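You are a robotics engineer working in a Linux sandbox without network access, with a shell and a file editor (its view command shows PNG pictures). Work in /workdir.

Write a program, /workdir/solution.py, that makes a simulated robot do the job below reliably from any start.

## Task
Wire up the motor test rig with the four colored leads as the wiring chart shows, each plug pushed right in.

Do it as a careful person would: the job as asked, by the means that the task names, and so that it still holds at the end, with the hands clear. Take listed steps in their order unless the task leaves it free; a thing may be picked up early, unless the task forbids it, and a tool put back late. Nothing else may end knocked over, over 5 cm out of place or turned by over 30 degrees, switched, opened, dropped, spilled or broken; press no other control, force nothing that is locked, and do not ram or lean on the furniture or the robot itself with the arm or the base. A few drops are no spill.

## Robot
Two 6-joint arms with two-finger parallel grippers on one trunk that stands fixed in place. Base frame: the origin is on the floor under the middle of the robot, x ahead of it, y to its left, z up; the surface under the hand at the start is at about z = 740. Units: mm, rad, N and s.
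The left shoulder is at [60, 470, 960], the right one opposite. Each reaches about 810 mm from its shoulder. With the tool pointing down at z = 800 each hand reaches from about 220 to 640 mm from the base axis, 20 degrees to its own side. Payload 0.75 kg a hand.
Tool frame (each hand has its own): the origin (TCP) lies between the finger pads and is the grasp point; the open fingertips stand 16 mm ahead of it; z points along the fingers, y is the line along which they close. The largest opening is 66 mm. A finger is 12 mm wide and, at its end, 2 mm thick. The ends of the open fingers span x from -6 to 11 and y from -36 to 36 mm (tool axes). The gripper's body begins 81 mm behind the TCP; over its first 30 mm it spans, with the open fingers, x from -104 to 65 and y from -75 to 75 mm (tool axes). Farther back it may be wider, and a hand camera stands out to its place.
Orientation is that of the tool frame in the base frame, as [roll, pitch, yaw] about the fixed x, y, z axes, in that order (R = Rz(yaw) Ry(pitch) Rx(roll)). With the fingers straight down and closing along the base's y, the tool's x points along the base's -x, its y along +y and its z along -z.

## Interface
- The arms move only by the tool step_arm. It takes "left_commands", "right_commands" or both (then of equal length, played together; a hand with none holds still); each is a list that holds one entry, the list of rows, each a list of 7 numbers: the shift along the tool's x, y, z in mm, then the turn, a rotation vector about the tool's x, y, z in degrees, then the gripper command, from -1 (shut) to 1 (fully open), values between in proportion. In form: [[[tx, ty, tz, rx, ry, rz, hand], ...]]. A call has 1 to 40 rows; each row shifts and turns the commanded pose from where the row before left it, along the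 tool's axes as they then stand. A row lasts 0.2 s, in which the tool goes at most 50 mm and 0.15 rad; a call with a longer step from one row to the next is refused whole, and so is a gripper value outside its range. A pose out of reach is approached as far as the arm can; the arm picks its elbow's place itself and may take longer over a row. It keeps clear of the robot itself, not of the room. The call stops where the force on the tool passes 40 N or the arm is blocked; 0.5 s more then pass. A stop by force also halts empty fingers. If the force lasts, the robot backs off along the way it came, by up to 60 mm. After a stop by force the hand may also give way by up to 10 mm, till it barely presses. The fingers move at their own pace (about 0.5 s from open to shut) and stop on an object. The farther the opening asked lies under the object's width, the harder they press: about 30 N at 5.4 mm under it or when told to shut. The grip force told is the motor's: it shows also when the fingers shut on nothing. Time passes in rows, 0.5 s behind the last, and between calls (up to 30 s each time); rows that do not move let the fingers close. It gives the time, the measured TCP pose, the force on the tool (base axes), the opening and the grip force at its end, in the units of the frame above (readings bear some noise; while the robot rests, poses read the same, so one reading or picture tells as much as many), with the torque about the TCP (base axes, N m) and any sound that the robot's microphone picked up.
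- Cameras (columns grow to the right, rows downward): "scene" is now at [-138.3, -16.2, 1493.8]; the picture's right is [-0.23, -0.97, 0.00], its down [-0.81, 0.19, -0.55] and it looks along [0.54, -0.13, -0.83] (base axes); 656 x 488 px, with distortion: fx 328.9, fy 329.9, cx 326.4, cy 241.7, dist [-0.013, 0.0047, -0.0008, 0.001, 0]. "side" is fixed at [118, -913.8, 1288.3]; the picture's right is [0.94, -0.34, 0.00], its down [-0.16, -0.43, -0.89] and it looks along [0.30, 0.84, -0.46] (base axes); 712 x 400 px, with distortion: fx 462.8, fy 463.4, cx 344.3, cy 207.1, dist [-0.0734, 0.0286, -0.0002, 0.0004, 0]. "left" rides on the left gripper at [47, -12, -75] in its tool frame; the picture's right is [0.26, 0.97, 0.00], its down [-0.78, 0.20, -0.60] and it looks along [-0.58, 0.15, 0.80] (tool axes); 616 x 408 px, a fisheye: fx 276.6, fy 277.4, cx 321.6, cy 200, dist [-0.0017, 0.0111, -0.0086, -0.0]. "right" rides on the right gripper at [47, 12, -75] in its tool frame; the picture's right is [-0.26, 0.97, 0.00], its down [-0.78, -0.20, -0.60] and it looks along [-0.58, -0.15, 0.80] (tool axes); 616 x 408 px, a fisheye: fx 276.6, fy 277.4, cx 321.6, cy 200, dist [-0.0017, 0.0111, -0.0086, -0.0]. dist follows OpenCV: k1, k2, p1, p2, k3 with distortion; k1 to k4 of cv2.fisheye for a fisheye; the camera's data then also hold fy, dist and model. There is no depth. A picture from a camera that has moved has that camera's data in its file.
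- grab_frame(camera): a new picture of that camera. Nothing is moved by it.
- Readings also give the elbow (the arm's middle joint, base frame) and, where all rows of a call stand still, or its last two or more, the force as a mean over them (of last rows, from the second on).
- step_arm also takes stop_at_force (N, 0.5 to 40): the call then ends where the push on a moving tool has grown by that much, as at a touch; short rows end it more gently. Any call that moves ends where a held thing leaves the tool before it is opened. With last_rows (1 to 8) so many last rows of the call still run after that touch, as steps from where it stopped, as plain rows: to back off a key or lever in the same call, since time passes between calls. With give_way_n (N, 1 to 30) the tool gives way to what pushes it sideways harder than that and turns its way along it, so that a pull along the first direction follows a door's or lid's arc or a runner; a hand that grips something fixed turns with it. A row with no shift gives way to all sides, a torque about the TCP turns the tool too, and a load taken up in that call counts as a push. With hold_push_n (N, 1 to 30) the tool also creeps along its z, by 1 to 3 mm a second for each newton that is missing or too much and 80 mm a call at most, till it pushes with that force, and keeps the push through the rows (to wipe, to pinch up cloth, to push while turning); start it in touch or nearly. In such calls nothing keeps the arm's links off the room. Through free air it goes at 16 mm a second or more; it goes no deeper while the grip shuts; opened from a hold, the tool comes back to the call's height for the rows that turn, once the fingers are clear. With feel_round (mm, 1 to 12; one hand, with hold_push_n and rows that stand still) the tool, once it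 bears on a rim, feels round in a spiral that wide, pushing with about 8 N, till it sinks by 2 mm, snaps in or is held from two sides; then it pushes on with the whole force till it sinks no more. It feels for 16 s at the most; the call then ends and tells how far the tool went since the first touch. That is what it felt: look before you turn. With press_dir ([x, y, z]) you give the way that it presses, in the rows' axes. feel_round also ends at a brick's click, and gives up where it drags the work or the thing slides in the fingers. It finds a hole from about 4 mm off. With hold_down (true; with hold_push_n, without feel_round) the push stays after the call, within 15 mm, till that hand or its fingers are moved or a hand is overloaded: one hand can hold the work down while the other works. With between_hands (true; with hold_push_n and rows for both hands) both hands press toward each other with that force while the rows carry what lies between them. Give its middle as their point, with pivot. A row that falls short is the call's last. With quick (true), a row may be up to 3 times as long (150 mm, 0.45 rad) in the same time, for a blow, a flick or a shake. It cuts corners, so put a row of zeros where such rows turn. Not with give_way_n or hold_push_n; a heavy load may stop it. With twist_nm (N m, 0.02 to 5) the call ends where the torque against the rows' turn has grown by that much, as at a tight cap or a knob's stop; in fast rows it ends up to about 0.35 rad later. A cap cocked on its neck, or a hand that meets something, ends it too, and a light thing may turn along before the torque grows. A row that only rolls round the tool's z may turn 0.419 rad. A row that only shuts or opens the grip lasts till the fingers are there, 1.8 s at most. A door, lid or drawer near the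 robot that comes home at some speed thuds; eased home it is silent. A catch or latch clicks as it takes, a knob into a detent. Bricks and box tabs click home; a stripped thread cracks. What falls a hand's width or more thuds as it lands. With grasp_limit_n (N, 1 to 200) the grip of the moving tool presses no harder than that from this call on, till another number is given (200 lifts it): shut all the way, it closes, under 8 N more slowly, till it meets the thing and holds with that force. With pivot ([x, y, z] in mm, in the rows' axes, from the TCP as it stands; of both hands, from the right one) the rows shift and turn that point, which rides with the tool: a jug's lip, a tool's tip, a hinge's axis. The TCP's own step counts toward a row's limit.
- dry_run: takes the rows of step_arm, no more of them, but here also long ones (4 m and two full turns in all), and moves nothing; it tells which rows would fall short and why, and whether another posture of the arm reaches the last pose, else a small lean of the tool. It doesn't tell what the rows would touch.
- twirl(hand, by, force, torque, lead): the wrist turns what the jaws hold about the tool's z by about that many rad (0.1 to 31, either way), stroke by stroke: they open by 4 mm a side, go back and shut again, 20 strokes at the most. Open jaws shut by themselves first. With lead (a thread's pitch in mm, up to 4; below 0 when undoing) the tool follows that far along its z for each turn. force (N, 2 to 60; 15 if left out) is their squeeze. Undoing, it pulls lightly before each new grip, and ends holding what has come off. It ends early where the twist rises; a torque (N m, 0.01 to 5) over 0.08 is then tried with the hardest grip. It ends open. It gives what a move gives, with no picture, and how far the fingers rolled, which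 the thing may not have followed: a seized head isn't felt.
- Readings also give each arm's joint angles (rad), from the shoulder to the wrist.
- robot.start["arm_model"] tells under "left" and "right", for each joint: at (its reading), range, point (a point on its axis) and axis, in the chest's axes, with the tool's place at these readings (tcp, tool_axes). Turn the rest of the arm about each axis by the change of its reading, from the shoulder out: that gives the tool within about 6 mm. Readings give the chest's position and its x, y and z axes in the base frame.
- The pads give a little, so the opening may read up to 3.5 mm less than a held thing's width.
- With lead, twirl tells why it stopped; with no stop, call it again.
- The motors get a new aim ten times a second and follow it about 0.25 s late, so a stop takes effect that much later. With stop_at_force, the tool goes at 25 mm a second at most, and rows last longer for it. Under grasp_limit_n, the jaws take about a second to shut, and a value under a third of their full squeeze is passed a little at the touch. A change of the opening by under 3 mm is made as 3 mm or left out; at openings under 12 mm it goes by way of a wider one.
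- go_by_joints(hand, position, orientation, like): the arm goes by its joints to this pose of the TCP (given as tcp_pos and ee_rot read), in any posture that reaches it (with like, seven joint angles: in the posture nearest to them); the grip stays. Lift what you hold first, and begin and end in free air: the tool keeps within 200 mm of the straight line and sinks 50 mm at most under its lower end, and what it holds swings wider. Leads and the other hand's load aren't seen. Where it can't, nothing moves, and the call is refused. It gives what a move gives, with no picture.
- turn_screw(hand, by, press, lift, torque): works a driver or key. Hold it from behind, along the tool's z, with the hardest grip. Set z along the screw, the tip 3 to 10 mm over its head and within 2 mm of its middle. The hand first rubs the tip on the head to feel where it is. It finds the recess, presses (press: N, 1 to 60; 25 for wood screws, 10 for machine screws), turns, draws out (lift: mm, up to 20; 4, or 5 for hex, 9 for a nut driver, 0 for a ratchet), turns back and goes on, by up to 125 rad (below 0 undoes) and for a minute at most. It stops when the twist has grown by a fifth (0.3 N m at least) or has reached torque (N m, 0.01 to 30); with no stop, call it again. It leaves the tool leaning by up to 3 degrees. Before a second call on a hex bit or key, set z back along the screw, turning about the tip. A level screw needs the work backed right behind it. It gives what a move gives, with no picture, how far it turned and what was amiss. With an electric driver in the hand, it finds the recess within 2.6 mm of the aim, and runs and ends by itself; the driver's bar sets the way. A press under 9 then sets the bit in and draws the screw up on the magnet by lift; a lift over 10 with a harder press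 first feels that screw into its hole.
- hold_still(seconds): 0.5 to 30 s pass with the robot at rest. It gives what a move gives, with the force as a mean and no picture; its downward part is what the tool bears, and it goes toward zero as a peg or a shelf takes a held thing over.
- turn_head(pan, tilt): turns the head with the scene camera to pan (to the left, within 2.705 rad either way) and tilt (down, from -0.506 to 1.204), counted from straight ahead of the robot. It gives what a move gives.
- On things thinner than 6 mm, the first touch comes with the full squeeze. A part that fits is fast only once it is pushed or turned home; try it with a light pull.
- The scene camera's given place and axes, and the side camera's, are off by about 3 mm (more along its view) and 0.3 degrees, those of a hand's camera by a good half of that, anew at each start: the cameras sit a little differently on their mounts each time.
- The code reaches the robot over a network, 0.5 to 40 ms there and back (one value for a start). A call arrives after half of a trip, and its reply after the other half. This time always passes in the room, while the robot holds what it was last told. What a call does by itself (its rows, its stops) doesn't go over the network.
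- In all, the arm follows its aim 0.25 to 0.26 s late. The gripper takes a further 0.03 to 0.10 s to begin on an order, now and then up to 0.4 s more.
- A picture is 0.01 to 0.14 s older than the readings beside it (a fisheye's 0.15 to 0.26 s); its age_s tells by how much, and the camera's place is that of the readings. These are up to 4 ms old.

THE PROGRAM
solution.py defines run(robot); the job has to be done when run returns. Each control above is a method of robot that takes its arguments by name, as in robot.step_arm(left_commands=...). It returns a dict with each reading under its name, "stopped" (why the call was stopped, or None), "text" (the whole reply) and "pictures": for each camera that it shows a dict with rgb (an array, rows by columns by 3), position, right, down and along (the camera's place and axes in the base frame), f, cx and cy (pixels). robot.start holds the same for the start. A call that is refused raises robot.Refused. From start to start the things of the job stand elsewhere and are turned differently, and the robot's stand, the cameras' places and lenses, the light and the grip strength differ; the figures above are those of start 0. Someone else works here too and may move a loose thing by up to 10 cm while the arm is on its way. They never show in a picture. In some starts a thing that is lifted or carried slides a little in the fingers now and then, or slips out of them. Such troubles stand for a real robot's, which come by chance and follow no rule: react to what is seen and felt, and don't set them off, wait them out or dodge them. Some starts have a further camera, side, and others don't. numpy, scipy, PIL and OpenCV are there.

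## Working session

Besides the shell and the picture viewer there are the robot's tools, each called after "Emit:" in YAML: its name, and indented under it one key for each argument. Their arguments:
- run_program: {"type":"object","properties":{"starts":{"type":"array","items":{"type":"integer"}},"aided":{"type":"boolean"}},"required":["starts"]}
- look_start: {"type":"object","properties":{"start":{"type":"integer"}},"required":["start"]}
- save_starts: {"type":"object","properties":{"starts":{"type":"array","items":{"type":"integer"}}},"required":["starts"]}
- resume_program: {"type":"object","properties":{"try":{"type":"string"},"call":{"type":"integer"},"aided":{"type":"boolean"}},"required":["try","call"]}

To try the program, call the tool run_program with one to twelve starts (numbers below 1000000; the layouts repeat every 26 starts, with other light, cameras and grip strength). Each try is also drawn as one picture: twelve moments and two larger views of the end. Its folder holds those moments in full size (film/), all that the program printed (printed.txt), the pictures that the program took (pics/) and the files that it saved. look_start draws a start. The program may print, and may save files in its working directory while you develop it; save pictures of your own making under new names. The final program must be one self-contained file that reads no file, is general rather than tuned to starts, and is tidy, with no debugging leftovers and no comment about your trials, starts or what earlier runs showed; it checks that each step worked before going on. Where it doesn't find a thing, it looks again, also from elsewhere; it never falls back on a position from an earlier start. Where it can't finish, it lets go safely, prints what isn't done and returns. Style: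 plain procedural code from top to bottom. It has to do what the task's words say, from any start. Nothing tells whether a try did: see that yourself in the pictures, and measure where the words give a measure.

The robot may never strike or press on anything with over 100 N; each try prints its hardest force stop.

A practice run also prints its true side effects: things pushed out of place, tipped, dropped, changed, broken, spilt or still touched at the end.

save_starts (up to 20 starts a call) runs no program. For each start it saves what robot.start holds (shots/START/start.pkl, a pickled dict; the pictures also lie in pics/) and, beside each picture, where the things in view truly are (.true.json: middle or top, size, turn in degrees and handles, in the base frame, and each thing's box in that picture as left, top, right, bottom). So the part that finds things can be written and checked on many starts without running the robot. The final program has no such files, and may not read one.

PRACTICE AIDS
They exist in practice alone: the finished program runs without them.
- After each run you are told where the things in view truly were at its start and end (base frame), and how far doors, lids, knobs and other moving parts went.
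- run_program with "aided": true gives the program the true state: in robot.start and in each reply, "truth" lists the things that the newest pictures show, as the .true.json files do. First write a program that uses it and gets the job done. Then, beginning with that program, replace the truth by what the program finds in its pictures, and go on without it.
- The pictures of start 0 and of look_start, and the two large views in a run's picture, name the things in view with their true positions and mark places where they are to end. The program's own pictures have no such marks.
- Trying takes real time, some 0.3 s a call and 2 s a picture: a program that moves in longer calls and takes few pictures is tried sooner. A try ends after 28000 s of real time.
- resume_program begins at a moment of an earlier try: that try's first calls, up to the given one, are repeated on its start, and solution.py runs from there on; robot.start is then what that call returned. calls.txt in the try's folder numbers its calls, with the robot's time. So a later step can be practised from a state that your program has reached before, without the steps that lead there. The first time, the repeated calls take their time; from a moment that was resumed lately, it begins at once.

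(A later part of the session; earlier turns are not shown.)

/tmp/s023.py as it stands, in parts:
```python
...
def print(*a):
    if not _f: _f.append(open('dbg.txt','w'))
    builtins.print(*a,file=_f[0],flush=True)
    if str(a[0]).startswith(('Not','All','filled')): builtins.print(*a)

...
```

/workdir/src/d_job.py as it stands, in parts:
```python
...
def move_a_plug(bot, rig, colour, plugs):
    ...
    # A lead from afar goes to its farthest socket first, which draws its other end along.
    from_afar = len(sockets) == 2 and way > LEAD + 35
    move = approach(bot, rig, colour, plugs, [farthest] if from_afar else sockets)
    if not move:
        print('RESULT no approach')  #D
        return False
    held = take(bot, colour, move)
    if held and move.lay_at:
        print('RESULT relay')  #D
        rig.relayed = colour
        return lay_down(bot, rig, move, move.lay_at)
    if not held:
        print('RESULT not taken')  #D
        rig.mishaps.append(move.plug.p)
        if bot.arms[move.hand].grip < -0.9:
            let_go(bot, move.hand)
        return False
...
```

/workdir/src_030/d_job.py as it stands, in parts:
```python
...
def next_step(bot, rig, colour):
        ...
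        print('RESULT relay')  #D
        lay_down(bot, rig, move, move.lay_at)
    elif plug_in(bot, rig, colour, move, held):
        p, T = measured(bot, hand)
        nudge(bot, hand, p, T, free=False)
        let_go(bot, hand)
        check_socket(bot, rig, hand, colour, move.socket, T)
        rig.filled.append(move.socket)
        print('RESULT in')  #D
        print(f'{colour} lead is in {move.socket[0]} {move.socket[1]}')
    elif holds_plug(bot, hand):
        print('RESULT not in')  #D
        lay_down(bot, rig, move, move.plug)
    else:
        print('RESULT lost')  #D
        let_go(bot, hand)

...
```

Emit:
run_program:
  starts: [0,1,2,3,4,5,6,7,9,13,19,21]
  aided: true

```text
start 0: the program ran to its end; ended at 382 s after 271 calls; force stops 0; side effects: none; picture: runs/032_start0/film.png
truly, at the start (base frame, mm): red lead middle [295.0, -43.0, 744.0]; red plug middle [400.0, 11.0, 745.0], turned -85.0 degrees; red plug middle [407.0, -79.0, 745.0], turned -85.0 degrees; black lead middle [343.0, -412.0, 743.0]; black plug middle [441.0, -349.0, 745.0], turned -80.0 degrees; black plug middle [458.0, -437.0, 745.0], turned -80.0 degrees; yellow lead middle [312.0, 26.0, 743.0]; yellow plug middle [426.0, 53.0, 745.0], turned -99.0 degrees; yellow plug middle [412.0, -36.0, 745.0], turned -99.0 degrees; blue lead middle [359.0, -179.0, 743.0]; blue plug middle [459.0, -117.0, 745.0], turned -81.0 degrees; blue plug middle [473.0, -206.0, 745.0], turned -81.0 degrees; bench supply middle [590.0, 99.0, 796.0], turned -89.0 degrees; speed controller middle [584.0, -95.0, 789.0], turned -90.0 degrees; motor stand middle [630.0, -294.0, 806.0], turned -84.0 degrees; distance sensor middle [468.0, 375.0, 763.0], turned -90.0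 degrees
truly, at the end (base frame, mm): red lead middle [275.0, -140.0, 745.0]; red plug middle [378.0, -129.0, 747.0], turned -96.0 degrees; red plug middle [385.0, -142.0, 746.0], turned -79.0 degrees; black lead middle [343.0, -412.0, 743.0]; black plug middle [441.0, -349.0, 745.0], turned -80.0 degrees; black plug middle [458.0, -437.0, 745.0], turned -80.0 degrees; yellow lead middle [412.0, -265.0, 753.0]; yellow plug middle [340.0, -102.0, 747.0], turned 7.0 degrees; yellow plug middle [571.0, -327.0, 779.0], turned -84.0 degrees; blue lead middle [440.0, -246.0, 761.0]; blue plug middle [508.0, -167.0, 780.0], turned -90.0 degrees; blue plug middle [571.0, -283.0, 780.0], turned -83.0 degrees; rover controller middle [339.0, 403.0, 749.0], turned -98.0 degrees; gear motor middle [338.0, 498.0, 751.0], turned -175.0 degrees; distance sensor middle [468.0, 375.0, 763.0], turned -90.0 degrees; lithium cell middle [474.0, 432.0, 755.0], turned -90.0 degrees
The robot refused a move: enough
Not done: supply -, supply +, controller IN+, controller IN-, controller OUT A, motor M2

start 1: the program ran to its end; ended at 429 s after 326 calls; force stops 0; side effects: none; picture: runs/032_start1/film.png
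truly, at the start (base frame, mm): red lead middle [283.0, -22.0, 743.0]; red plug middle [373.0, 52.0, 745.0], turned -73.0 degrees; red plug middle [399.0, -34.0, 745.0], turned -73.0 degrees; black lead middle [298.0, -318.0, 743.0]; black plug middle [406.0, -272.0, 745.0], turned -89.0 degrees; black plug middle [406.0, -362.0, 745.0], turned -89.0 degrees; yellow lead middle [287.0, 221.0, 743.0]; yellow plug middle [404.0, 234.0, 745.0], turned -106.0 degrees; yellow plug middle [379.0, 148.0, 745.0], turned -106.0 degrees; blue lead middle [262.0, -165.0, 743.0]; blue plug middle [379.0, -151.0, 745.0], turned -106.0 degrees; blue plug middle [354.0, -238.0, 745.0], turned -106.0 degrees; bench supply middle [519.0, 104.0, 796.0], turned -91.0 degrees; speed controller middle [534.0, -88.0, 789.0], turned -93.0 degrees; motor stand middle [555.0, -300.0, 806.0], turned -93.0 degrees; distance sensor middle [418.0, 375.0, 763.0], turned -90.0 degrees
truly, at the end (base frame, mm): red lead middle [366.0, 48.0, 765.0]; red plug middle [462.0, -16.0, 780.0], turned -90.0 degrees; red plug middle [448.0, 84.0, 780.0], turned -92.0 degrees; black lead middle [298.0, -318.0, 743.0]; black plug middle [406.0, -268.0, 745.0], turned -88.0 degrees; black plug middle [406.0, -362.0, 745.0], turned -89.0 degrees; yellow lead middle [287.0, 221.0, 743.0]; yellow plug middle [404.0, 234.0, 745.0], turned -106.0 degrees; yellow plug middle [379.0, 148.0, 745.0], turned -106.0 degrees; blue lead middle [315.0, -161.0, 753.0]; blue plug middle [456.0, -160.0, 780.0], turned -91.0 degrees; blue plug middle [361.0, -245.0, 745.0], turned -112.0 degrees; rover controller middle [289.0, 403.0, 749.0], turned -98.0 degrees; gear motor middle [288.0, 498.0, 751.0], turned -175.0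 degrees; distance sensor middle [418.0, 375.0, 763.0], turned -90.0 degrees; lithium cell middle [424.0, 432.0, 755.0], turned -90.0 degrees
The robot refused a move: enough
Not done: supply -, controller IN-, controller OUT A, controller OUT B, motor M1, motor M2

start 2: the program ran to its end; ended at 425 s after 324 calls; force stops 0; side effects: none; picture: runs/032_start2/film.png
truly, at the start (base frame, mm): red lead middle [267.0, 127.0, 743.0]; red plug middle [383.0, 112.0, 745.0], turned -120.0 degrees; red plug middle [338.0, 34.0, 745.0], turned -120.0 degrees; black lead middle [359.0, -348.0, 743.0]; black plug middle [429.0, -253.0, 745.0], turned -59.0 degrees; black plug middle [476.0, -331.0, 745.0], turned -59.0 degrees; yellow lead middle [304.0, 310.0, 743.0]; yellow plug middle [420.0, 297.0, 745.0], turned -119.0 degrees; yellow plug middle [377.0, 218.0, 745.0], turned -119.0 degrees; blue lead middle [314.0, -152.0, 743.0]; blue plug middle [401.0, -73.0, 745.0], turned -70.0 degrees; blue plug middle [431.0, -157.0, 745.0], turned -70.0 degrees; speed controller middle [532.0, -7.0, 789.0], turned -91.0 degrees; bench supply middle [569.0, 204.0, 796.0], turned -67.0 degrees; motor stand middle [568.0, -216.0, 806.0], turned -103.0 degrees; distance sensor middle [418.0, 475.0, 763.0], turned -90.0 degrees
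truly, at the end (base frame, mm): red lead middle [323.0, 70.0, 753.0]; red plug middle [456.0, 65.0, 780.0], turned -91.0 degrees; red plug middle [381.0, 1.0, 745.0], turned -103.0 degrees; black lead middle [359.0, -348.0, 743.0]; black plug middle [429.0, -253.0, 745.0], turned -59.0 degrees; black plug middle [476.0, -331.0, 745.0], turned -59.0 degrees; yellow lead middle [304.0, 310.0, 743.0]; yellow plug middle [420.0, 297.0, 745.0], turned -119.0 degrees; yellow plug middle [377.0, 218.0, 745.0], turned -119.0 degrees; blue lead middle [373.0, -131.0, 761.0]; blue plug middle [456.0, -79.0, 780.0], turned -90.0 degrees; blue plug middle [498.0, -177.0, 780.0], turned -103.0 degrees; rover controller middle [289.0, 503.0, 749.0], turned -98.0 degrees; distance sensor middle [418.0, 475.0, 763.0], turned -90.0 degrees; lithium cell middle [424.0, 532.0, 755.0], turned -90.0 degrees; gear motor middle [288.0, 598.0, 751.0], turned -175.0 degrees
truly, parts that move: motor pinion turns from 0 (shut) to 360 (open) degrees: 0 at the start, 0 to 0 on the way, 0 at the end
The robot refused a move: enough
Not done: supply -, supply +, controller IN-, controller OUT A, motor M2

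start 3: the program ran to its end; ended at 383 s after 349 calls; force stops 0; side effects: none; picture: runs/032_start3/film.png
truly, at the start (base frame, mm): red lead middle [324.0, 43.0, 744.0]; red plug middle [431.0, 90.0, 745.0], turned -88.0 degrees; red plug middle [433.0, 0.0, 745.0], turned -89.0 degrees; black lead middle [260.0, -199.0, 743.0]; black plug middle [376.0, -218.0, 745.0], turned -122.0 degrees; black plug middle [328.0, -294.0, 745.0], turned -122.0 degrees; yellow lead middle [316.0, 277.0, 743.0]; yellow plug middle [432.0, 259.0, 745.0], turned -121.0 degrees; yellow plug middle [385.0, 182.0, 745.0], turned -121.0 degrees; blue lead middle [309.0, 15.0, 743.0]; blue plug middle [422.0, 51.0, 745.0], turned -91.0 degrees; blue plug middle [412.0, -39.0, 745.0], turned -97.0 degrees; bench supply middle [569.0, 198.0, 796.0], turned -85.0 degrees; speed controller middle [563.0, 3.0, 789.0], turned -89.0 degrees; distance sensor middle [418.0, 475.0, 763.0], turned -90.0 degrees; motor stand middle [544.0, -236.0, 806.0], turned -116.0 degrees
truly, at the end (base frame, mm): red lead middle [372.0, -103.0, 745.0]; red plug middle [416.0, 10.0, 745.0], turned -37.0 degrees; red plug middle [467.0, -49.0, 746.0], turned -38.0 degrees; black lead middle [260.0, -199.0, 743.0]; black plug middle [376.0, -218.0, 745.0], turned -122.0 degrees; black plug middle [328.0, -294.0, 745.0], turned -122.0 degrees; yellow lead middle [316.0, 277.0, 743.0]; yellow plug middle [432.0, 259.0, 745.0], turned -121.0 degrees; yellow plug middle [385.0, 182.0, 745.0], turned -121.0 degrees; blue lead middle [396.0, -79.0, 796.0]; blue plug middle [487.0, -70.0, 780.0], turned -89.0 degrees; blue plug middle [407.0, -102.0, 745.0], turned -121.0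 degrees; rover controller middle [289.0, 503.0, 749.0], turned -98.0 degrees; distance sensor middle [418.0, 475.0, 763.0], turned -90.0 degrees; red thumb nut middle [434.0, -608.0, 837.0], turned -90.0 degrees; lithium cell middle [424.0, 532.0, 755.0], turned -90.0 degrees
truly, parts that move: motor pinion turns from 0 (shut) to 360 (open) degrees: 0 at the start, 0 to 0 on the way, 0 at the end
The robot refused a move: enough
Not done: supply -, supply +, controller IN+, controller IN-, controller OUT A, motor M1, motor M2

start 4: the program ran to its end; ended at 399 s after 306 calls; force stops 0; side effects: none; picture: runs/032_start4/film.png
truly, at the start (base frame, mm): red lead middle [292.0, 38.0, 743.0]; red plug middle [408.0, 57.0, 745.0], turned -104.0 degrees; red plug middle [387.0, -30.0, 745.0], turned -104.0 degrees; black lead middle [300.0, -411.0, 743.0]; black plug middle [377.0, -323.0, 745.0], turned -64.0 degrees; black plug middle [417.0, -403.0, 745.0], turned -64.0 degrees; yellow lead middle [247.0, 101.0, 744.0]; yellow plug middle [323.0, 189.0, 745.0], turned -63.0 degrees; yellow plug middle [364.0, 110.0, 746.0], turned -65.0 degrees; blue lead middle [326.0, -231.0, 743.0]; blue plug middle [404.0, -144.0, 745.0], turned -64.0 degrees; blue plug middle [442.0, -225.0, 745.0], turned -64.0 degrees; bench supply middle [550.0, 105.0, 796.0], turned -97.0 degrees; speed controller middle [560.0, -88.0, 789.0], turned -88.0 degrees; motor stand middle [568.0, -289.0, 806.0], turned -100.0 degrees; distance sensor middle [418.0, 375.0, 763.0], turned -90.0 degrees
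truly, at the end (base frame, mm): red lead middle [389.0, 47.0, 765.0]; red plug middle [480.0, -19.0, 780.0], turned -88.0 degrees; red plug middle [477.0, 92.0, 780.0], turned -96.0 degrees; black lead middle [300.0, -411.0, 743.0]; black plug middle [377.0, -323.0, 745.0], turned -64.0 degrees; black plug middle [417.0, -403.0, 745.0], turned -64.0 degrees; yellow lead middle [246.0, 102.0, 743.0]; yellow plug middle [323.0, 189.0, 745.0], turned -63.0 degrees; yellow plug middle [364.0, 110.0, 745.0], turned -67.0 degrees; blue lead middle [386.0, -209.0, 761.0]; blue plug middle [486.0, -163.0, 780.0], turned -88.0 degrees; blue plug middle [496.0, -255.0, 780.0], turned -100.0 degrees; rover controller middle [289.0, 403.0, 749.0], turned -98.0 degrees; gear motor middle [288.0, 498.0, 751.0], turned -175.0 degrees; distance sensor middle [418.0, 375.0, 763.0], turned -90.0 degrees; lithium cell middle [424.0, 432.0, 755.0], turned -90.0 degrees
The robot refused a move: enough
Not done: supply -, controller IN-, controller OUT A, motor M2

start 5: the program ran to its end; ended at 427 s after 352 calls; force stops 0; side effects: none; picture: runs/032_start5/film.png
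truly, at the start (base frame, mm): red lead middle [250.0, 49.0, 743.0]; red plug middle [356.0, 100.0, 745.0], turned -87.0 degrees; red plug middle [361.0, 10.0, 745.0], turned -87.0 degrees; black lead middle [267.0, -264.0, 743.0]; black plug middle [335.0, -169.0, 745.0], turned -59.0 degrees; black plug middle [383.0, -245.0, 745.0], turned -58.0 degrees; yellow lead middle [257.0, 212.0, 743.0]; yellow plug middle [357.0, 274.0, 745.0], turned -81.0 degrees; yellow plug middle [371.0, 185.0, 745.0], turned -81.0 degrees; blue lead middle [295.0, -176.0, 744.0]; blue plug middle [379.0, -94.0, 745.0], turned -68.0 degrees; blue plug middle [412.0, -178.0, 745.0], turned -68.0 degrees; motor stand middle [557.0, -219.0, 806.0], turned -104.0 degrees; speed controller middle [525.0, -15.0, 789.0], turned -97.0 degrees; bench supply middle [530.0, 197.0, 796.0], turned -95.0 degrees
truly, at the end (base frame, mm): red lead middle [354.0, 135.0, 761.0]; red plug middle [458.0, 186.0, 780.0], turned -97.0 degrees; red plug middle [457.0, 66.0, 780.0], turned -97.0 degrees; black lead middle [311.0, 172.0, 756.0]; black plug middle [295.0, 15.0, 745.0], turned 28.0 degrees; black plug middle [464.0, 230.0, 780.0], turned 83.0 degrees; yellow lead middle [257.0, 212.0, 743.0]; yellow plug middle [357.0, 274.0, 745.0], turned -81.0 degrees; yellow plug middle [371.0, 185.0, 745.0], turned -81.0 degrees; blue lead middle [294.0, -48.0, 746.0]; blue plug middle [355.0, 89.0, 747.0], turned -55.0 degrees; blue plug middle [404.0, -171.0, 745.0], turned -124.0 degrees; rover controller middle [289.0, 503.0, 749.0], turned -98.0 degrees; distance sensor middle [418.0, 475.0, 763.0], turned -90.0 degrees; lithium cell middle [424.0, 532.0, 755.0], turned -90.0 degrees; gear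 motor middle [288.0, 598.0, 751.0], turned -175.0 degrees
truly, parts that move: motor pinion turns from 0 (shut) to 360 (open) degrees: 0 at the start, 0 to 0 on the way, 0 at the end
The robot refused a move: enough
Not done: controller IN-, controller OUT A, controller OUT B, motor M1, motor M2

start 6: the program ran to its end; ended at 350 s after 268 calls; force stops 0; side effects: none; picture: runs/032_start6/film.png
truly, at the start (base frame, mm): red lead middle [347.0, -87.0, 744.0]; red plug middle [448.0, -34.0, 745.0], turned -85.0 degrees; red plug middle [461.0, -123.0, 745.0], turned -87.0 degrees; black lead middle [348.0, -281.0, 743.0]; black plug middle [455.0, -231.0, 745.0], turned -87.0 degrees; black plug middle [459.0, -321.0, 745.0], turned -87.0 degrees; yellow lead middle [316.0, 99.0, 743.0]; yellow plug middle [423.0, 145.0, 745.0], turned -89.0 degrees; yellow plug middle [425.0, 55.0, 745.0], turned -89.0 degrees; blue lead middle [338.0, -133.0, 743.0]; blue plug middle [444.0, -85.0, 745.0], turned -87.0 degrees; blue plug middle [448.0, -174.0, 745.0], turned -88.0 degrees; motor stand middle [591.0, -274.0, 806.0], turned -111.0 degrees; bench supply middle [618.0, 136.0, 796.0], turned -88.0 degrees; speed controller middle [597.0, -64.0, 789.0], turned -101.0 degrees; red thumb nut middle [484.0, -658.0, 837.0], turned -90.0 degrees
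truly, at the end (base frame, mm): red lead middle [376.0, -13.0, 743.0]; red plug middle [491.0, -3.0, 745.0], turned -99.0 degrees; red plug middle [474.0, -63.0, 745.0], turned -103.0 degrees; black lead middle [348.0, -281.0, 743.0]; black plug middle [455.0, -231.0, 745.0], turned -87.0 degrees; black plug middle [459.0, -321.0, 745.0], turned -87.0 degrees; yellow lead middle [374.0, -86.0, 746.0]; yellow plug middle [231.0, -148.0, 745.0], turned 98.0 degrees; yellow plug middle [423.0, 63.0, 746.0], turned -39.0 degrees; blue lead middle [416.0, -168.0, 761.0]; blue plug middle [507.0, -120.0, 780.0], turned -101.0 degrees; blue plug middle [527.0, -226.0, 780.0], turned -111.0 degrees; rover controller middle [339.0, 453.0, 749.0], turned -98.0 degrees; gear motor middle [338.0, 548.0, 751.0], turned -175.0 degrees; distance sensor middle [468.0, 425.0, 763.0], turned -90.0 degrees; lithium cell middle [474.0, 482.0, 755.0], turned -90.0 degrees
The robot refused a move: enough
Not done: supply -, supply +, controller IN+, controller IN-, controller OUT A, motor M2

start 7: the program ran to its end; ended at 372 s after 354 calls; force stops 0; side effects: none; picture: runs/032_start7/film.png
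truly, at the start (base frame, mm): red lead middle [325.0, -36.0, 743.0]; red plug middle [409.0, 46.0, 745.0], turned -68.0 degrees; red plug middle [442.0, -38.0, 745.0], turned -68.0 degrees; black lead middle [359.0, -257.0, 744.0]; black plug middle [474.0, -284.0, 745.0], turned -125.0 degrees; black plug middle [421.0, -357.0, 745.0], turned -126.0 degrees; yellow lead middle [361.0, 251.0, 743.0]; yellow plug middle [478.0, 266.0, 745.0], turned -105.0 degrees; yellow plug middle [455.0, 179.0, 745.0], turned -105.0 degrees; blue lead middle [367.0, -181.0, 743.0]; blue plug middle [479.0, -144.0, 745.0], turned -94.0 degrees; blue plug middle [470.0, -233.0, 746.0], turned -95.0 degrees; bench supply middle [597.0, 157.0, 796.0], turned -89.0 degrees; speed controller middle [606.0, -52.0, 789.0], turned -98.0 degrees; distance sensor middle [468.0, 425.0, 763.0], turned -90.0 degrees; rover controller middle [339.0, 453.0, 749.0], turned -98.0 degrees
truly, at the end (base frame, mm): red lead middle [325.0, -36.0, 743.0]; red plug middle [409.0, 46.0, 745.0], turned -68.0 degrees; red plug middle [442.0, -38.0, 745.0], turned -68.0 degrees; black lead middle [389.0, -232.0, 744.0]; black plug middle [481.0, -285.0, 745.0], turned -146.0 degrees; black plug middle [423.0, -355.0, 745.0], turned -148.0 degrees; yellow lead middle [361.0, 251.0, 743.0]; yellow plug middle [478.0, 266.0, 745.0], turned -105.0 degrees; yellow plug middle [455.0, 179.0, 745.0], turned -105.0 degrees; blue lead middle [397.0, -147.0, 754.0]; blue plug middle [518.0, -112.0, 780.0], turned -98.0 degrees; blue plug middle [466.0, -231.0, 746.0], turned -144.0 degrees; rover controller middle [339.0, 453.0, 749.0], turned -98.0 degrees; gear motor middle [338.0, 548.0, 751.0], turned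 -175.0 degrees; distance sensor middle [468.0, 425.0, 763.0], turned -90.0 degrees; lithium cell middle [474.0, 482.0, 755.0], turned -90.0 degrees
The robot refused a move: enough
Not done: supply -, supply +, controller IN+, controller IN-, controller OUT A, motor M1, motor M2

start 9: the program ran to its end; ended at 396 s after 297 calls; force stops 0; side effects: none; picture: runs/032_start9/film.png
truly, at the start (base frame, mm): red lead middle [248.0, 163.0, 743.0]; red plug middle [365.0, 148.0, 745.0], turned -120.0 degrees; red plug middle [320.0, 70.0, 745.0], turned -120.0 degrees; black lead middle [244.0, -226.0, 743.0]; black plug middle [340.0, -159.0, 745.0], turned -78.0 degrees; black plug middle [359.0, -247.0, 745.0], turned -78.0 degrees; yellow lead middle [241.0, 303.0, 743.0]; yellow plug middle [358.0, 296.0, 745.0], turned -116.0 degrees; yellow plug middle [319.0, 215.0, 745.0], turned -116.0 degrees; blue lead middle [253.0, -16.0, 743.0]; blue plug middle [370.0, -30.0, 745.0], turned -120.0 degrees; blue plug middle [325.0, -108.0, 745.0], turned -120.0 degrees; bench supply middle [515.0, 250.0, 796.0], turned -97.0 degrees; motor stand middle [516.0, -170.0, 806.0], turned -104.0 degrees; speed controller middle [514.0, 52.0, 789.0], turned -93.0 degrees; distance sensor middle [368.0, 525.0, 763.0], turned -90.0 degrees
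truly, at the end (base frame, mm): red lead middle [349.0, 187.0, 769.0]; red plug middle [441.0, 125.0, 780.0], turned -92.0 degrees; red plug middle [440.0, 230.0, 780.0], turned -94.0 degrees; black lead middle [244.0, -226.0, 743.0]; black plug middle [340.0, -159.0, 745.0], turned -78.0 degrees; black plug middle [359.0, -247.0, 745.0], turned -78.0 degrees; yellow lead middle [241.0, 303.0, 743.0]; yellow plug middle [358.0, 296.0, 745.0], turned -116.0 degrees; yellow plug middle [319.0, 215.0, 745.0], turned -116.0 degrees; blue lead middle [297.0, -20.0, 753.0]; blue plug middle [437.0, -19.0, 780.0], turned -92.0 degrees; blue plug middle [336.0, -119.0, 745.0], turned -124.0 degrees; red thumb nut middle [384.0, -558.0, 837.0], turned -90.0 degrees; distance sensor middle [368.0, 525.0, 763.0], turned -90.0 degrees; rover controller middle [239.0, 553.0, 749.0], turned -98.0 degrees; motor pinion middle [384.0, -588.0, 781.0], turned to 0.0 degrees (shut 0.0, open 360.0)
truly, parts that move: motor pinion turns from 0 (shut) to 360 (open) degrees: 0 at the start, 0 to 0 on the way, 0 at the end
The robot refused a move: enough
Not done: supply -, supply +, controller IN-, controller OUT A, motor M1, motor M2

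start 13: the program ran to its end; ended at 363 s after 284 calls; force stops 0; side effects: none; picture: runs/032_start13/film.png
truly, at the start (base frame, mm): red lead middle [242.0, -18.0, 744.0]; red plug middle [329.0, 53.0, 745.0], turned -70.0 degrees; red plug middle [359.0, -12.0, 745.0], turned -67.0 degrees; black lead middle [262.0, -164.0, 743.0]; black plug middle [370.0, -119.0, 745.0], turned -90.0 degrees; black plug middle [370.0, -209.0, 745.0], turned -90.0 degrees; yellow lead middle [293.0, 205.0, 743.0]; yellow plug middle [403.0, 247.0, 745.0], turned -92.0 degrees; yellow plug middle [400.0, 157.0, 745.0], turned -92.0 degrees; blue lead middle [278.0, -24.0, 743.0]; blue plug middle [394.0, 8.0, 745.0], turned -97.0 degrees; blue plug middle [376.0, -85.0, 745.0], turned -96.0 degrees; bench supply middle [526.0, 162.0, 796.0], turned -85.0 degrees; speed controller middle [536.0, -42.0, 789.0], turned -83.0 degrees; motor stand middle [548.0, -251.0, 806.0], turned -108.0 degrees; distance sensor middle [418.0, 425.0, 763.0], turned -90.0 degrees
truly, at the end (base frame, mm): red lead middle [323.0, 19.0, 755.0]; red plug middle [367.0, 106.0, 745.0], turned -62.0 degrees; red plug middle [461.0, 31.0, 780.0], turned -87.0 degrees; black lead middle [262.0, -164.0, 743.0]; black plug middle [370.0, -119.0, 745.0], turned -90.0 degrees; black plug middle [370.0, -209.0, 745.0], turned -90.0 degrees; yellow lead middle [293.0, 205.0, 743.0]; yellow plug middle [403.0, 247.0, 745.0], turned -92.0 degrees; yellow plug middle [400.0, 157.0, 745.0], turned -92.0 degrees; blue lead middle [278.0, -24.0, 743.0]; blue plug middle [394.0, 8.0, 745.0], turned -97.0 degrees; blue plug middle [376.0, -85.0, 745.0], turned -96.0 degrees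; rover controller middle [289.0, 453.0, 749.0], turned -98.0 degrees; distance sensor middle [418.0, 425.0, 763.0], turned -90.0 degrees; gear motor middle [288.0, 548.0, 751.0], turned -175.0 degrees; lithium cell middle [424.0, 482.0, 755.0], turned -90.0 degrees
truly, parts that move: motor pinion turns from 0 (shut) to 360 (open) degrees: 0 at the start, 0 to 0 on the way, 0 at the end
The robot refused a move: enough
Not done: supply -, supply +, controller IN-, controller OUT A, controller OUT B, motor M1, motor M2

start 19: the program ran to its end; ended at 358 s after 295 calls; force stops 0; side effects: none; picture: runs/032_start19/film.png
truly, at the start (base frame, mm): red lead middle [341.0, 180.0, 743.0]; red plug middle [446.0, 232.0, 745.0], turned -86.0 degrees; red plug middle [452.0, 143.0, 745.0], turned -86.0 degrees; black lead middle [264.0, -73.0, 743.0]; black plug middle [350.0, 6.0, 745.0], turned -69.0 degrees; black plug middle [381.0, -77.0, 746.0], turned -71.0 degrees; yellow lead middle [360.0, 333.0, 743.0]; yellow plug middle [475.0, 359.0, 745.0], turned -100.0 degrees; yellow plug middle [459.0, 270.0, 745.0], turned -100.0 degrees; blue lead middle [374.0, -116.0, 743.0]; blue plug middle [429.0, -12.0, 745.0], turned -51.0 degrees; blue plug middle [486.0, -82.0, 745.0], turned -51.0 degrees; bench supply middle [611.0, 304.0, 796.0], turned -100.0 degrees; speed controller middle [599.0, 102.0, 789.0], turned -90.0 degrees; distance sensor middle [468.0, 575.0, 763.0], turned -90.0 degrees; motor stand middle [614.0, -114.0, 806.0], turned -94.0 degrees
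truly, at the end (base frame, mm): red lead middle [426.0, 245.0, 761.0]; red plug middle [536.0, 295.0, 780.0], turned -100.0 degrees; red plug middle [522.0, 174.0, 780.0], turned -90.0 degrees; black lead middle [265.0, -74.0, 742.0]; black plug middle [350.0, 6.0, 745.0], turned -69.0 degrees; black plug middle [383.0, -78.0, 746.0], turned -68.0 degrees; yellow lead middle [360.0, 333.0, 743.0]; yellow plug middle [475.0, 359.0, 745.0], turned -100.0 degrees; yellow plug middle [459.0, 270.0, 745.0], turned -100.0 degrees; blue lead middle [364.0, -125.0, 743.0]; blue plug middle [429.0, -7.0, 745.0], turned -39.0 degrees; blue plug middle [458.0, -99.0, 745.0], turned -49.0 degrees; red thumb nut middle [484.0, -508.0, 837.0], turned -90.0 degrees; motor pinion middle [484.0, -538.0, 781.0], turned to 0.0 degrees (shut 0.0, open 360.0); bridge bar middle [484.0, -610.0, 826.0], turned -90.0 degrees; rover controller middle [339.0, 603.0, 749.0], turned -98.0 degrees
truly, parts that move: motor pinion turns from 0 (shut) to 360 (open) degrees: 0 at the start, 0 to 0 on the way, 0 at the end
The robot refused a move: enough
Not done: supply -, controller IN-, controller OUT A, controller OUT B, motor M1, motor M2

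start 21: the program ran to its end; ended at 403 s after 328 calls; force stops 1, the hardest at 40 N; side effects: none; picture: runs/032_start21/film.png
truly, at the start (base frame, mm): red lead middle [348.0, -7.0, 745.0]; red plug middle [440.0, 61.0, 745.0], turned -76.0 degrees; red plug middle [463.0, -26.0, 745.0], turned -76.0 degrees; black lead middle [316.0, -364.0, 743.0]; black plug middle [396.0, -278.0, 745.0], turned -65.0 degrees; black plug middle [434.0, -360.0, 745.0], turned -65.0 degrees; yellow lead middle [250.0, 90.0, 742.0]; yellow plug middle [363.0, 121.0, 745.0], turned -97.0 degrees; yellow plug middle [352.0, 32.0, 745.0], turned -97.0 degrees; blue lead middle [325.0, -168.0, 743.0]; blue plug middle [421.0, -100.0, 745.0], turned -77.0 degrees; blue plug middle [440.0, -188.0, 745.0], turned -77.0 degrees; bench supply middle [585.0, 158.0, 796.0], turned -74.0 degrees; motor stand middle [585.0, -284.0, 806.0], turned -112.0 degrees; speed controller middle [621.0, -59.0, 789.0], turned -87.0 degrees
truly, at the end (base frame, mm): red lead middle [347.0, -6.0, 745.0]; red plug middle [440.0, 61.0, 745.0], turned -76.0 degrees; red plug middle [462.0, -23.0, 745.0], turned -76.0 degrees; black lead middle [316.0, -364.0, 743.0]; black plug middle [396.0, -278.0, 745.0], turned -65.0 degrees; black plug middle [434.0, -360.0, 745.0], turned -65.0 degrees; yellow lead middle [250.0, 90.0, 742.0]; yellow plug middle [363.0, 121.0, 745.0], turned -97.0 degrees; yellow plug middle [352.0, 32.0, 745.0], turned -97.0 degrees; blue lead middle [436.0, -160.0, 752.0]; blue plug middle [547.0, -162.0, 750.0], turned -119.0 degrees; blue plug middle [522.0, -235.0, 780.0], turned -112.0 degrees; rover controller middle [339.0, 453.0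, 749.0], turned -98.0 degrees; gear motor middle [338.0, 548.0, 751.0], turned -175.0 degrees; distance sensor middle [468.0, 425.0, 763.0], turned -90.0 degrees; lithium cell middle [474.0, 482.0, 755.0], turned -90.0 degrees
truly, parts that move: motor pinion turns from 0 (shut) to 360 (open) degrees: 0 at the start, 0 to 0 on the way, 0 at the end
The robot refused a move: enough
Not done: supply -, supply +, controller IN+, controller IN-, controller OUT A, controller OUT B, motor M2
```

```bash
cd /workdir; cat > ins.py <<'E'
"summary of insertions: python ins.py RUN"
import re,glob,sys
for f in sorted(glob.glob(f'runs/{sys.argv[1]}*/dbg.txt')):
    L=open(f).read().split('\n'); sock=None
    for i,l in enumerate(L):
        if l.startswith('   box'): sock=l[7:].split('[')[0].strip()
        if l.startswith('     in'):
            tr=re.findall(r'(-?[\d.]+):(-?\d+)',l); t=re.search(r'T (.*) box',l)
            seq=[];j=i+1
            while j<len(L) and L[j].startswith(('     enter','     push','   !','   down','   hold','   kind')):
                m=re.match(r' +(enter|push) (\d+) \[ *(-?[\d.]+)',L[j])
                if m: seq.append(m[2]+':%.0f'%float(m[3]))
                if 'snap' in L[j]: seq.append('SNAP')
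                if 'hold' in L[j]: seq.append('H')
                if 'kind' in L[j]: seq.append('K'+L[j].split()[1]+L[j].split()[-1][0])
                j+=1
            print(f[14:-8],sock,t and re.sub(' +',' ',t[1]),'%s:%s'%tr[-1],' '.join(seq))
        if l.startswith('RESULT') and not l.startswith(('RESULT in','RESULT relay')): print('   ',l)
E
python ins.py 032
```

```text
0 OUT B [ 1. 0. -1.5] y0 p1 0.1:-7 
0 OUT B [ 2. 0.5 -1. ] y-1 p0 2.1:-9 
0 OUT B [11. 0.5 0.5] y-1 p-1 12.1:-3 K2r H 2:13 4:14 6:15 8:16 SNAP 10:20
0 M1 [10.9 0.4 -0.6] y-1 p-3 10.4:-11 K3r 2:10 4:10 6:10 8:11 10:12 12:12 14:13 17:14 20:16 23:22
    RESULT doubt M1
0 M2 [ 4.8 0.3 -0.6] y-1 p-3 6.4:-5 K1r 2:7 4:8 6:10 8:12 10:12 12:14 14:14 17:17 20:20 23:26
    RESULT doubt M2
1 IN+ [6.1 0.4 0. ] y0 p0 4.6:-5 K2l H 2:5 4:9 6:12 8:14 SNAP 10:19
    RESULT not in True
1 + [ 6.9 0.6 -0.5] y0 p1 4.9:-7 K3l 2:5 4:7 6:10 8:12 SNAP 10:17
    RESULT not in True
    RESULT not taken
1 OUT B [ 6.8 -0.3 0. ] y0 p2 5.6:-7 K0r H 2:7 4:10 6:11 8:11 10:11 12:11 14:11 17:12 20:16 23:22
    RESULT doubt OUT B
13 IN+ [ 0.7 -1. -1.1] y2 p-4 0.4:-13 
13 IN+ [ 0.9 -0.5 -1.1] y1 p-4 0.6:-6 
13 IN+ [ 6. -0.1 -0.1] y1 p-4 4.7:-5 K3l H 2:5 4:6 6:10 8:11 10:12 12:15 14:18 17:24
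    RESULT doubt IN+
13 + [ 5.2 -0.2 0.6] y1 p3 2.5:-6 
    RESULT not in True
    RESULT not in True
    RESULT not in True
19 IN+ [13. 0.5 0. ] y1 p0 11.2:-12 K2l H 2:12 4:13 SNAP 6:17
19 + [ 0.9 0.8 -1. ] y1 p2 -1.5:-8 
19 + [-0.1 0.6 -2.5] y1 p1 -2.9:-7 
19 + [6. 0.7 0. ] y1 p2 3.2:-7 K3l 2:5 4:8 6:9 8:10 10:10 12:11 SNAP 14:15
    RESULT not in True
    RESULT not in True
2 OUT B [ 5.2 -0.6 0.1] y0 p4 2.8:-8 K3r H 2:3 4:3 6:4 8:5 10:7 12:10 14:11 17:12 SNAP 20:19
2 M1 [ 4.7 -0.3 -0.5] y-1 p1 5.2:-8 K0r 2:6 4:11 6:12 8:14 10:14 12:14 SNAP 14:18
2 IN+ [ 5. 0. -0.6] y0 p-3 4.2:-6 K1l H 2:6 4:9 6:11 8:12 10:12 12:13 14:14 SNAP 17:18
2 + [ 0.3 1.2 -2. ] y0 p0 -1.3:-5 
2 + [ 0.8 -0.1 -1.5] y0 p1 -1.1:-7 
2 + [ 2.1 -0.1 0. ] y-1 p0 0.2:-5 
2 + [ 0.8 -0.1 -0.5] y0 p1 -0.7:-7 
    RESULT not in True
    RESULT not taken
21 M1 [0.6 3. 1. ] y-1 p0 2.2:-7 
21 M1 [1.3 1.1 0. ] y-1 p0 3.9:-6 K3r 2:6 4:8 6:13 8:15 10:16 12:17 SNAP 14:21
21 OUT B [-0.8 3.9 1.1] y0 p4 0.3:-5 
21 OUT B [4.1 0.1 0.1] y-1 p4 6.4:-8 K0r H 2:7 4:7 6:7 8:7 10:7 12:9 14:14
    RESULT doubt OUT B
    RESULT not in True
    RESULT not in True
3 OUT B [1.7 0.6 0. ] y0 p0 -1.0:-7 
3 OUT B [ 0.7 0.6 -1. ] y0 p-2 0.5:-9 
3 OUT B [-0.2 2.7 1. ] y0 p-2 0.4:-10 
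3 OUT B [ 0.7 0.1 -1.6] y-1 p-3 1.8:-5 
    RESULT not in True
    RESULT not in True
3 OUT B [ 0.7 0.1 -1.5] y-1 p1 -0.9:-13 
3 OUT B [-0.3 -0.3 -3. ] y0 p0 -3.1:-8 
3 OUT B [5.7 0.5 0. ] y0 p0 3.7:-5 K1r H 2:9 4:10 6:10 8:11 10:13 SNAP 12:16
    RESULT not in True
4 M1 [ 4.9 -0.8 -0.5] y-1 p1 4.2:-5 K1r 2:4 4:5 6:10 8:12 10:12 12:15 SNAP 14:17
4 OUT B [13.4 -0.2 0. ] y0 p0 11.8:-10 K2r H 2:13 4:13 6:13 SNAP 8:18
4 IN+ [ 0.4 -0.7 -1.5] y0 p-1 -0.6:-5 
4 IN+ [-0.7 -3.1 -3. ] y1 p-2 -1.1:-6 
4 IN+ [ 3.4 -0.2 -0.6] y1 p-3 2.9:-5 K3l H 2:4 4:4 6:10 8:12 10:13 SNAP 12:18
4 + [5.3 1.1 0. ] y-1 p2 5.3:-5 K0r 2:6 4:6 6:7 8:11 10:14 12:15 SNAP 14:19
5 IN+ [ 1.6 -0.8 -0.5] y0 p-1 -0.9:-6 
5 IN+ [ 1.5 0.1 -1.5] y0 p-1 -0.9:-9 
5 IN+ [ 5.6 -0.4 -0. ] y0 p-2 3.5:-6 K3l H 2:4 4:5 6:8 8:11 10:13 SNAP 12:16
5 + [ 0.2 -0.8 -1.5] y2 p-1 0.3:-7 
5 + [ 5.1 0.1 -0.5] y1 p-1 5.3:-7 K0l 2:8 4:11 6:13 8:16 SNAP 10:18
    RESULT not taken
    RESULT not in True
5 - [ 5.3 0.3 -0. ] y1 p-2 7.4:-6 K1l 2:8 4:10 6:13 8:13 10:15 12:16 14:17 17:20 SNAP 20:23
6 OUT B [1.8 1.4 0.5] y1 p1 0.2:-5 
6 OUT B [ 6.2 -0.3 -0.5] y0 p1 5.5:-5 K3r H 2:6 4:6 6:10 8:11 10:12 12:12 SNAP 14:17
6 M1 [ 1.1 0.9 -0. ] y-2 p-2 3.1:-6 K0r 2:6 4:8 6:12 8:14 10:14 12:14 14:16 SNAP 17:19
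    RESULT not in True
7 OUT B [ 1.1 -0.3 -1. ] y-1 p0 -1.3:-5 
7 OUT B [ 0.9 0.2 -1.5] y-2 p-1 -0.9:-8 
7 OUT B [6. 0.4 0. ] y-1 p0 4.5:-5 K1r H 2:8 4:9 6:11 8:12 10:12 SNAP 12:16
7 M1 [ 4. -0.7 0. ] y1 p0 2.5:-7 
7 M1 [ 0.4 -0.6 -4.5] y1 p-1 -1.3:-5 
7 M1 [ 3.4 -0.4 0.5] y0 p-1 2.2:-6 
7 M1 [ 4.3 -0.4 0.5] y-1 p-1 1.3:-6 
    RESULT not in True
7 M1 [ 3.4 -0.4 0.5] y0 p1 0.5:-6 
7 M1 [-0.2 0.2 -4. ] y1 p0 -3.2:-5 
7 M1 [ 4.8 -0.7 -0.5] y0 p-1 2.3:-6 
7 M1 [ 4.8 -0.7 0. ] y0 p0 2.0:-5 
    RESULT not in True
9 OUT B [ 4.6 0.2 -0.4] y0 p3 2.8:-5 K0r H 2:4 4:4 6:5 8:8 10:10 12:10 14:11 17:11 20:11 SNAP 23:20
    RESULT not in True
    RESULT not in True
9 IN+ [5.4 0.4 0. ] y1 p0 6.6:-5 K1l H 2:12 4:12 6:14 8:15 10:17 SNAP 12:20
9 + [ 5.7 -0.3 -0.5] y2 p1 2.9:-5 K2l 2:5 4:9 6:11 8:14 10:16
    RESULT doubt +
```

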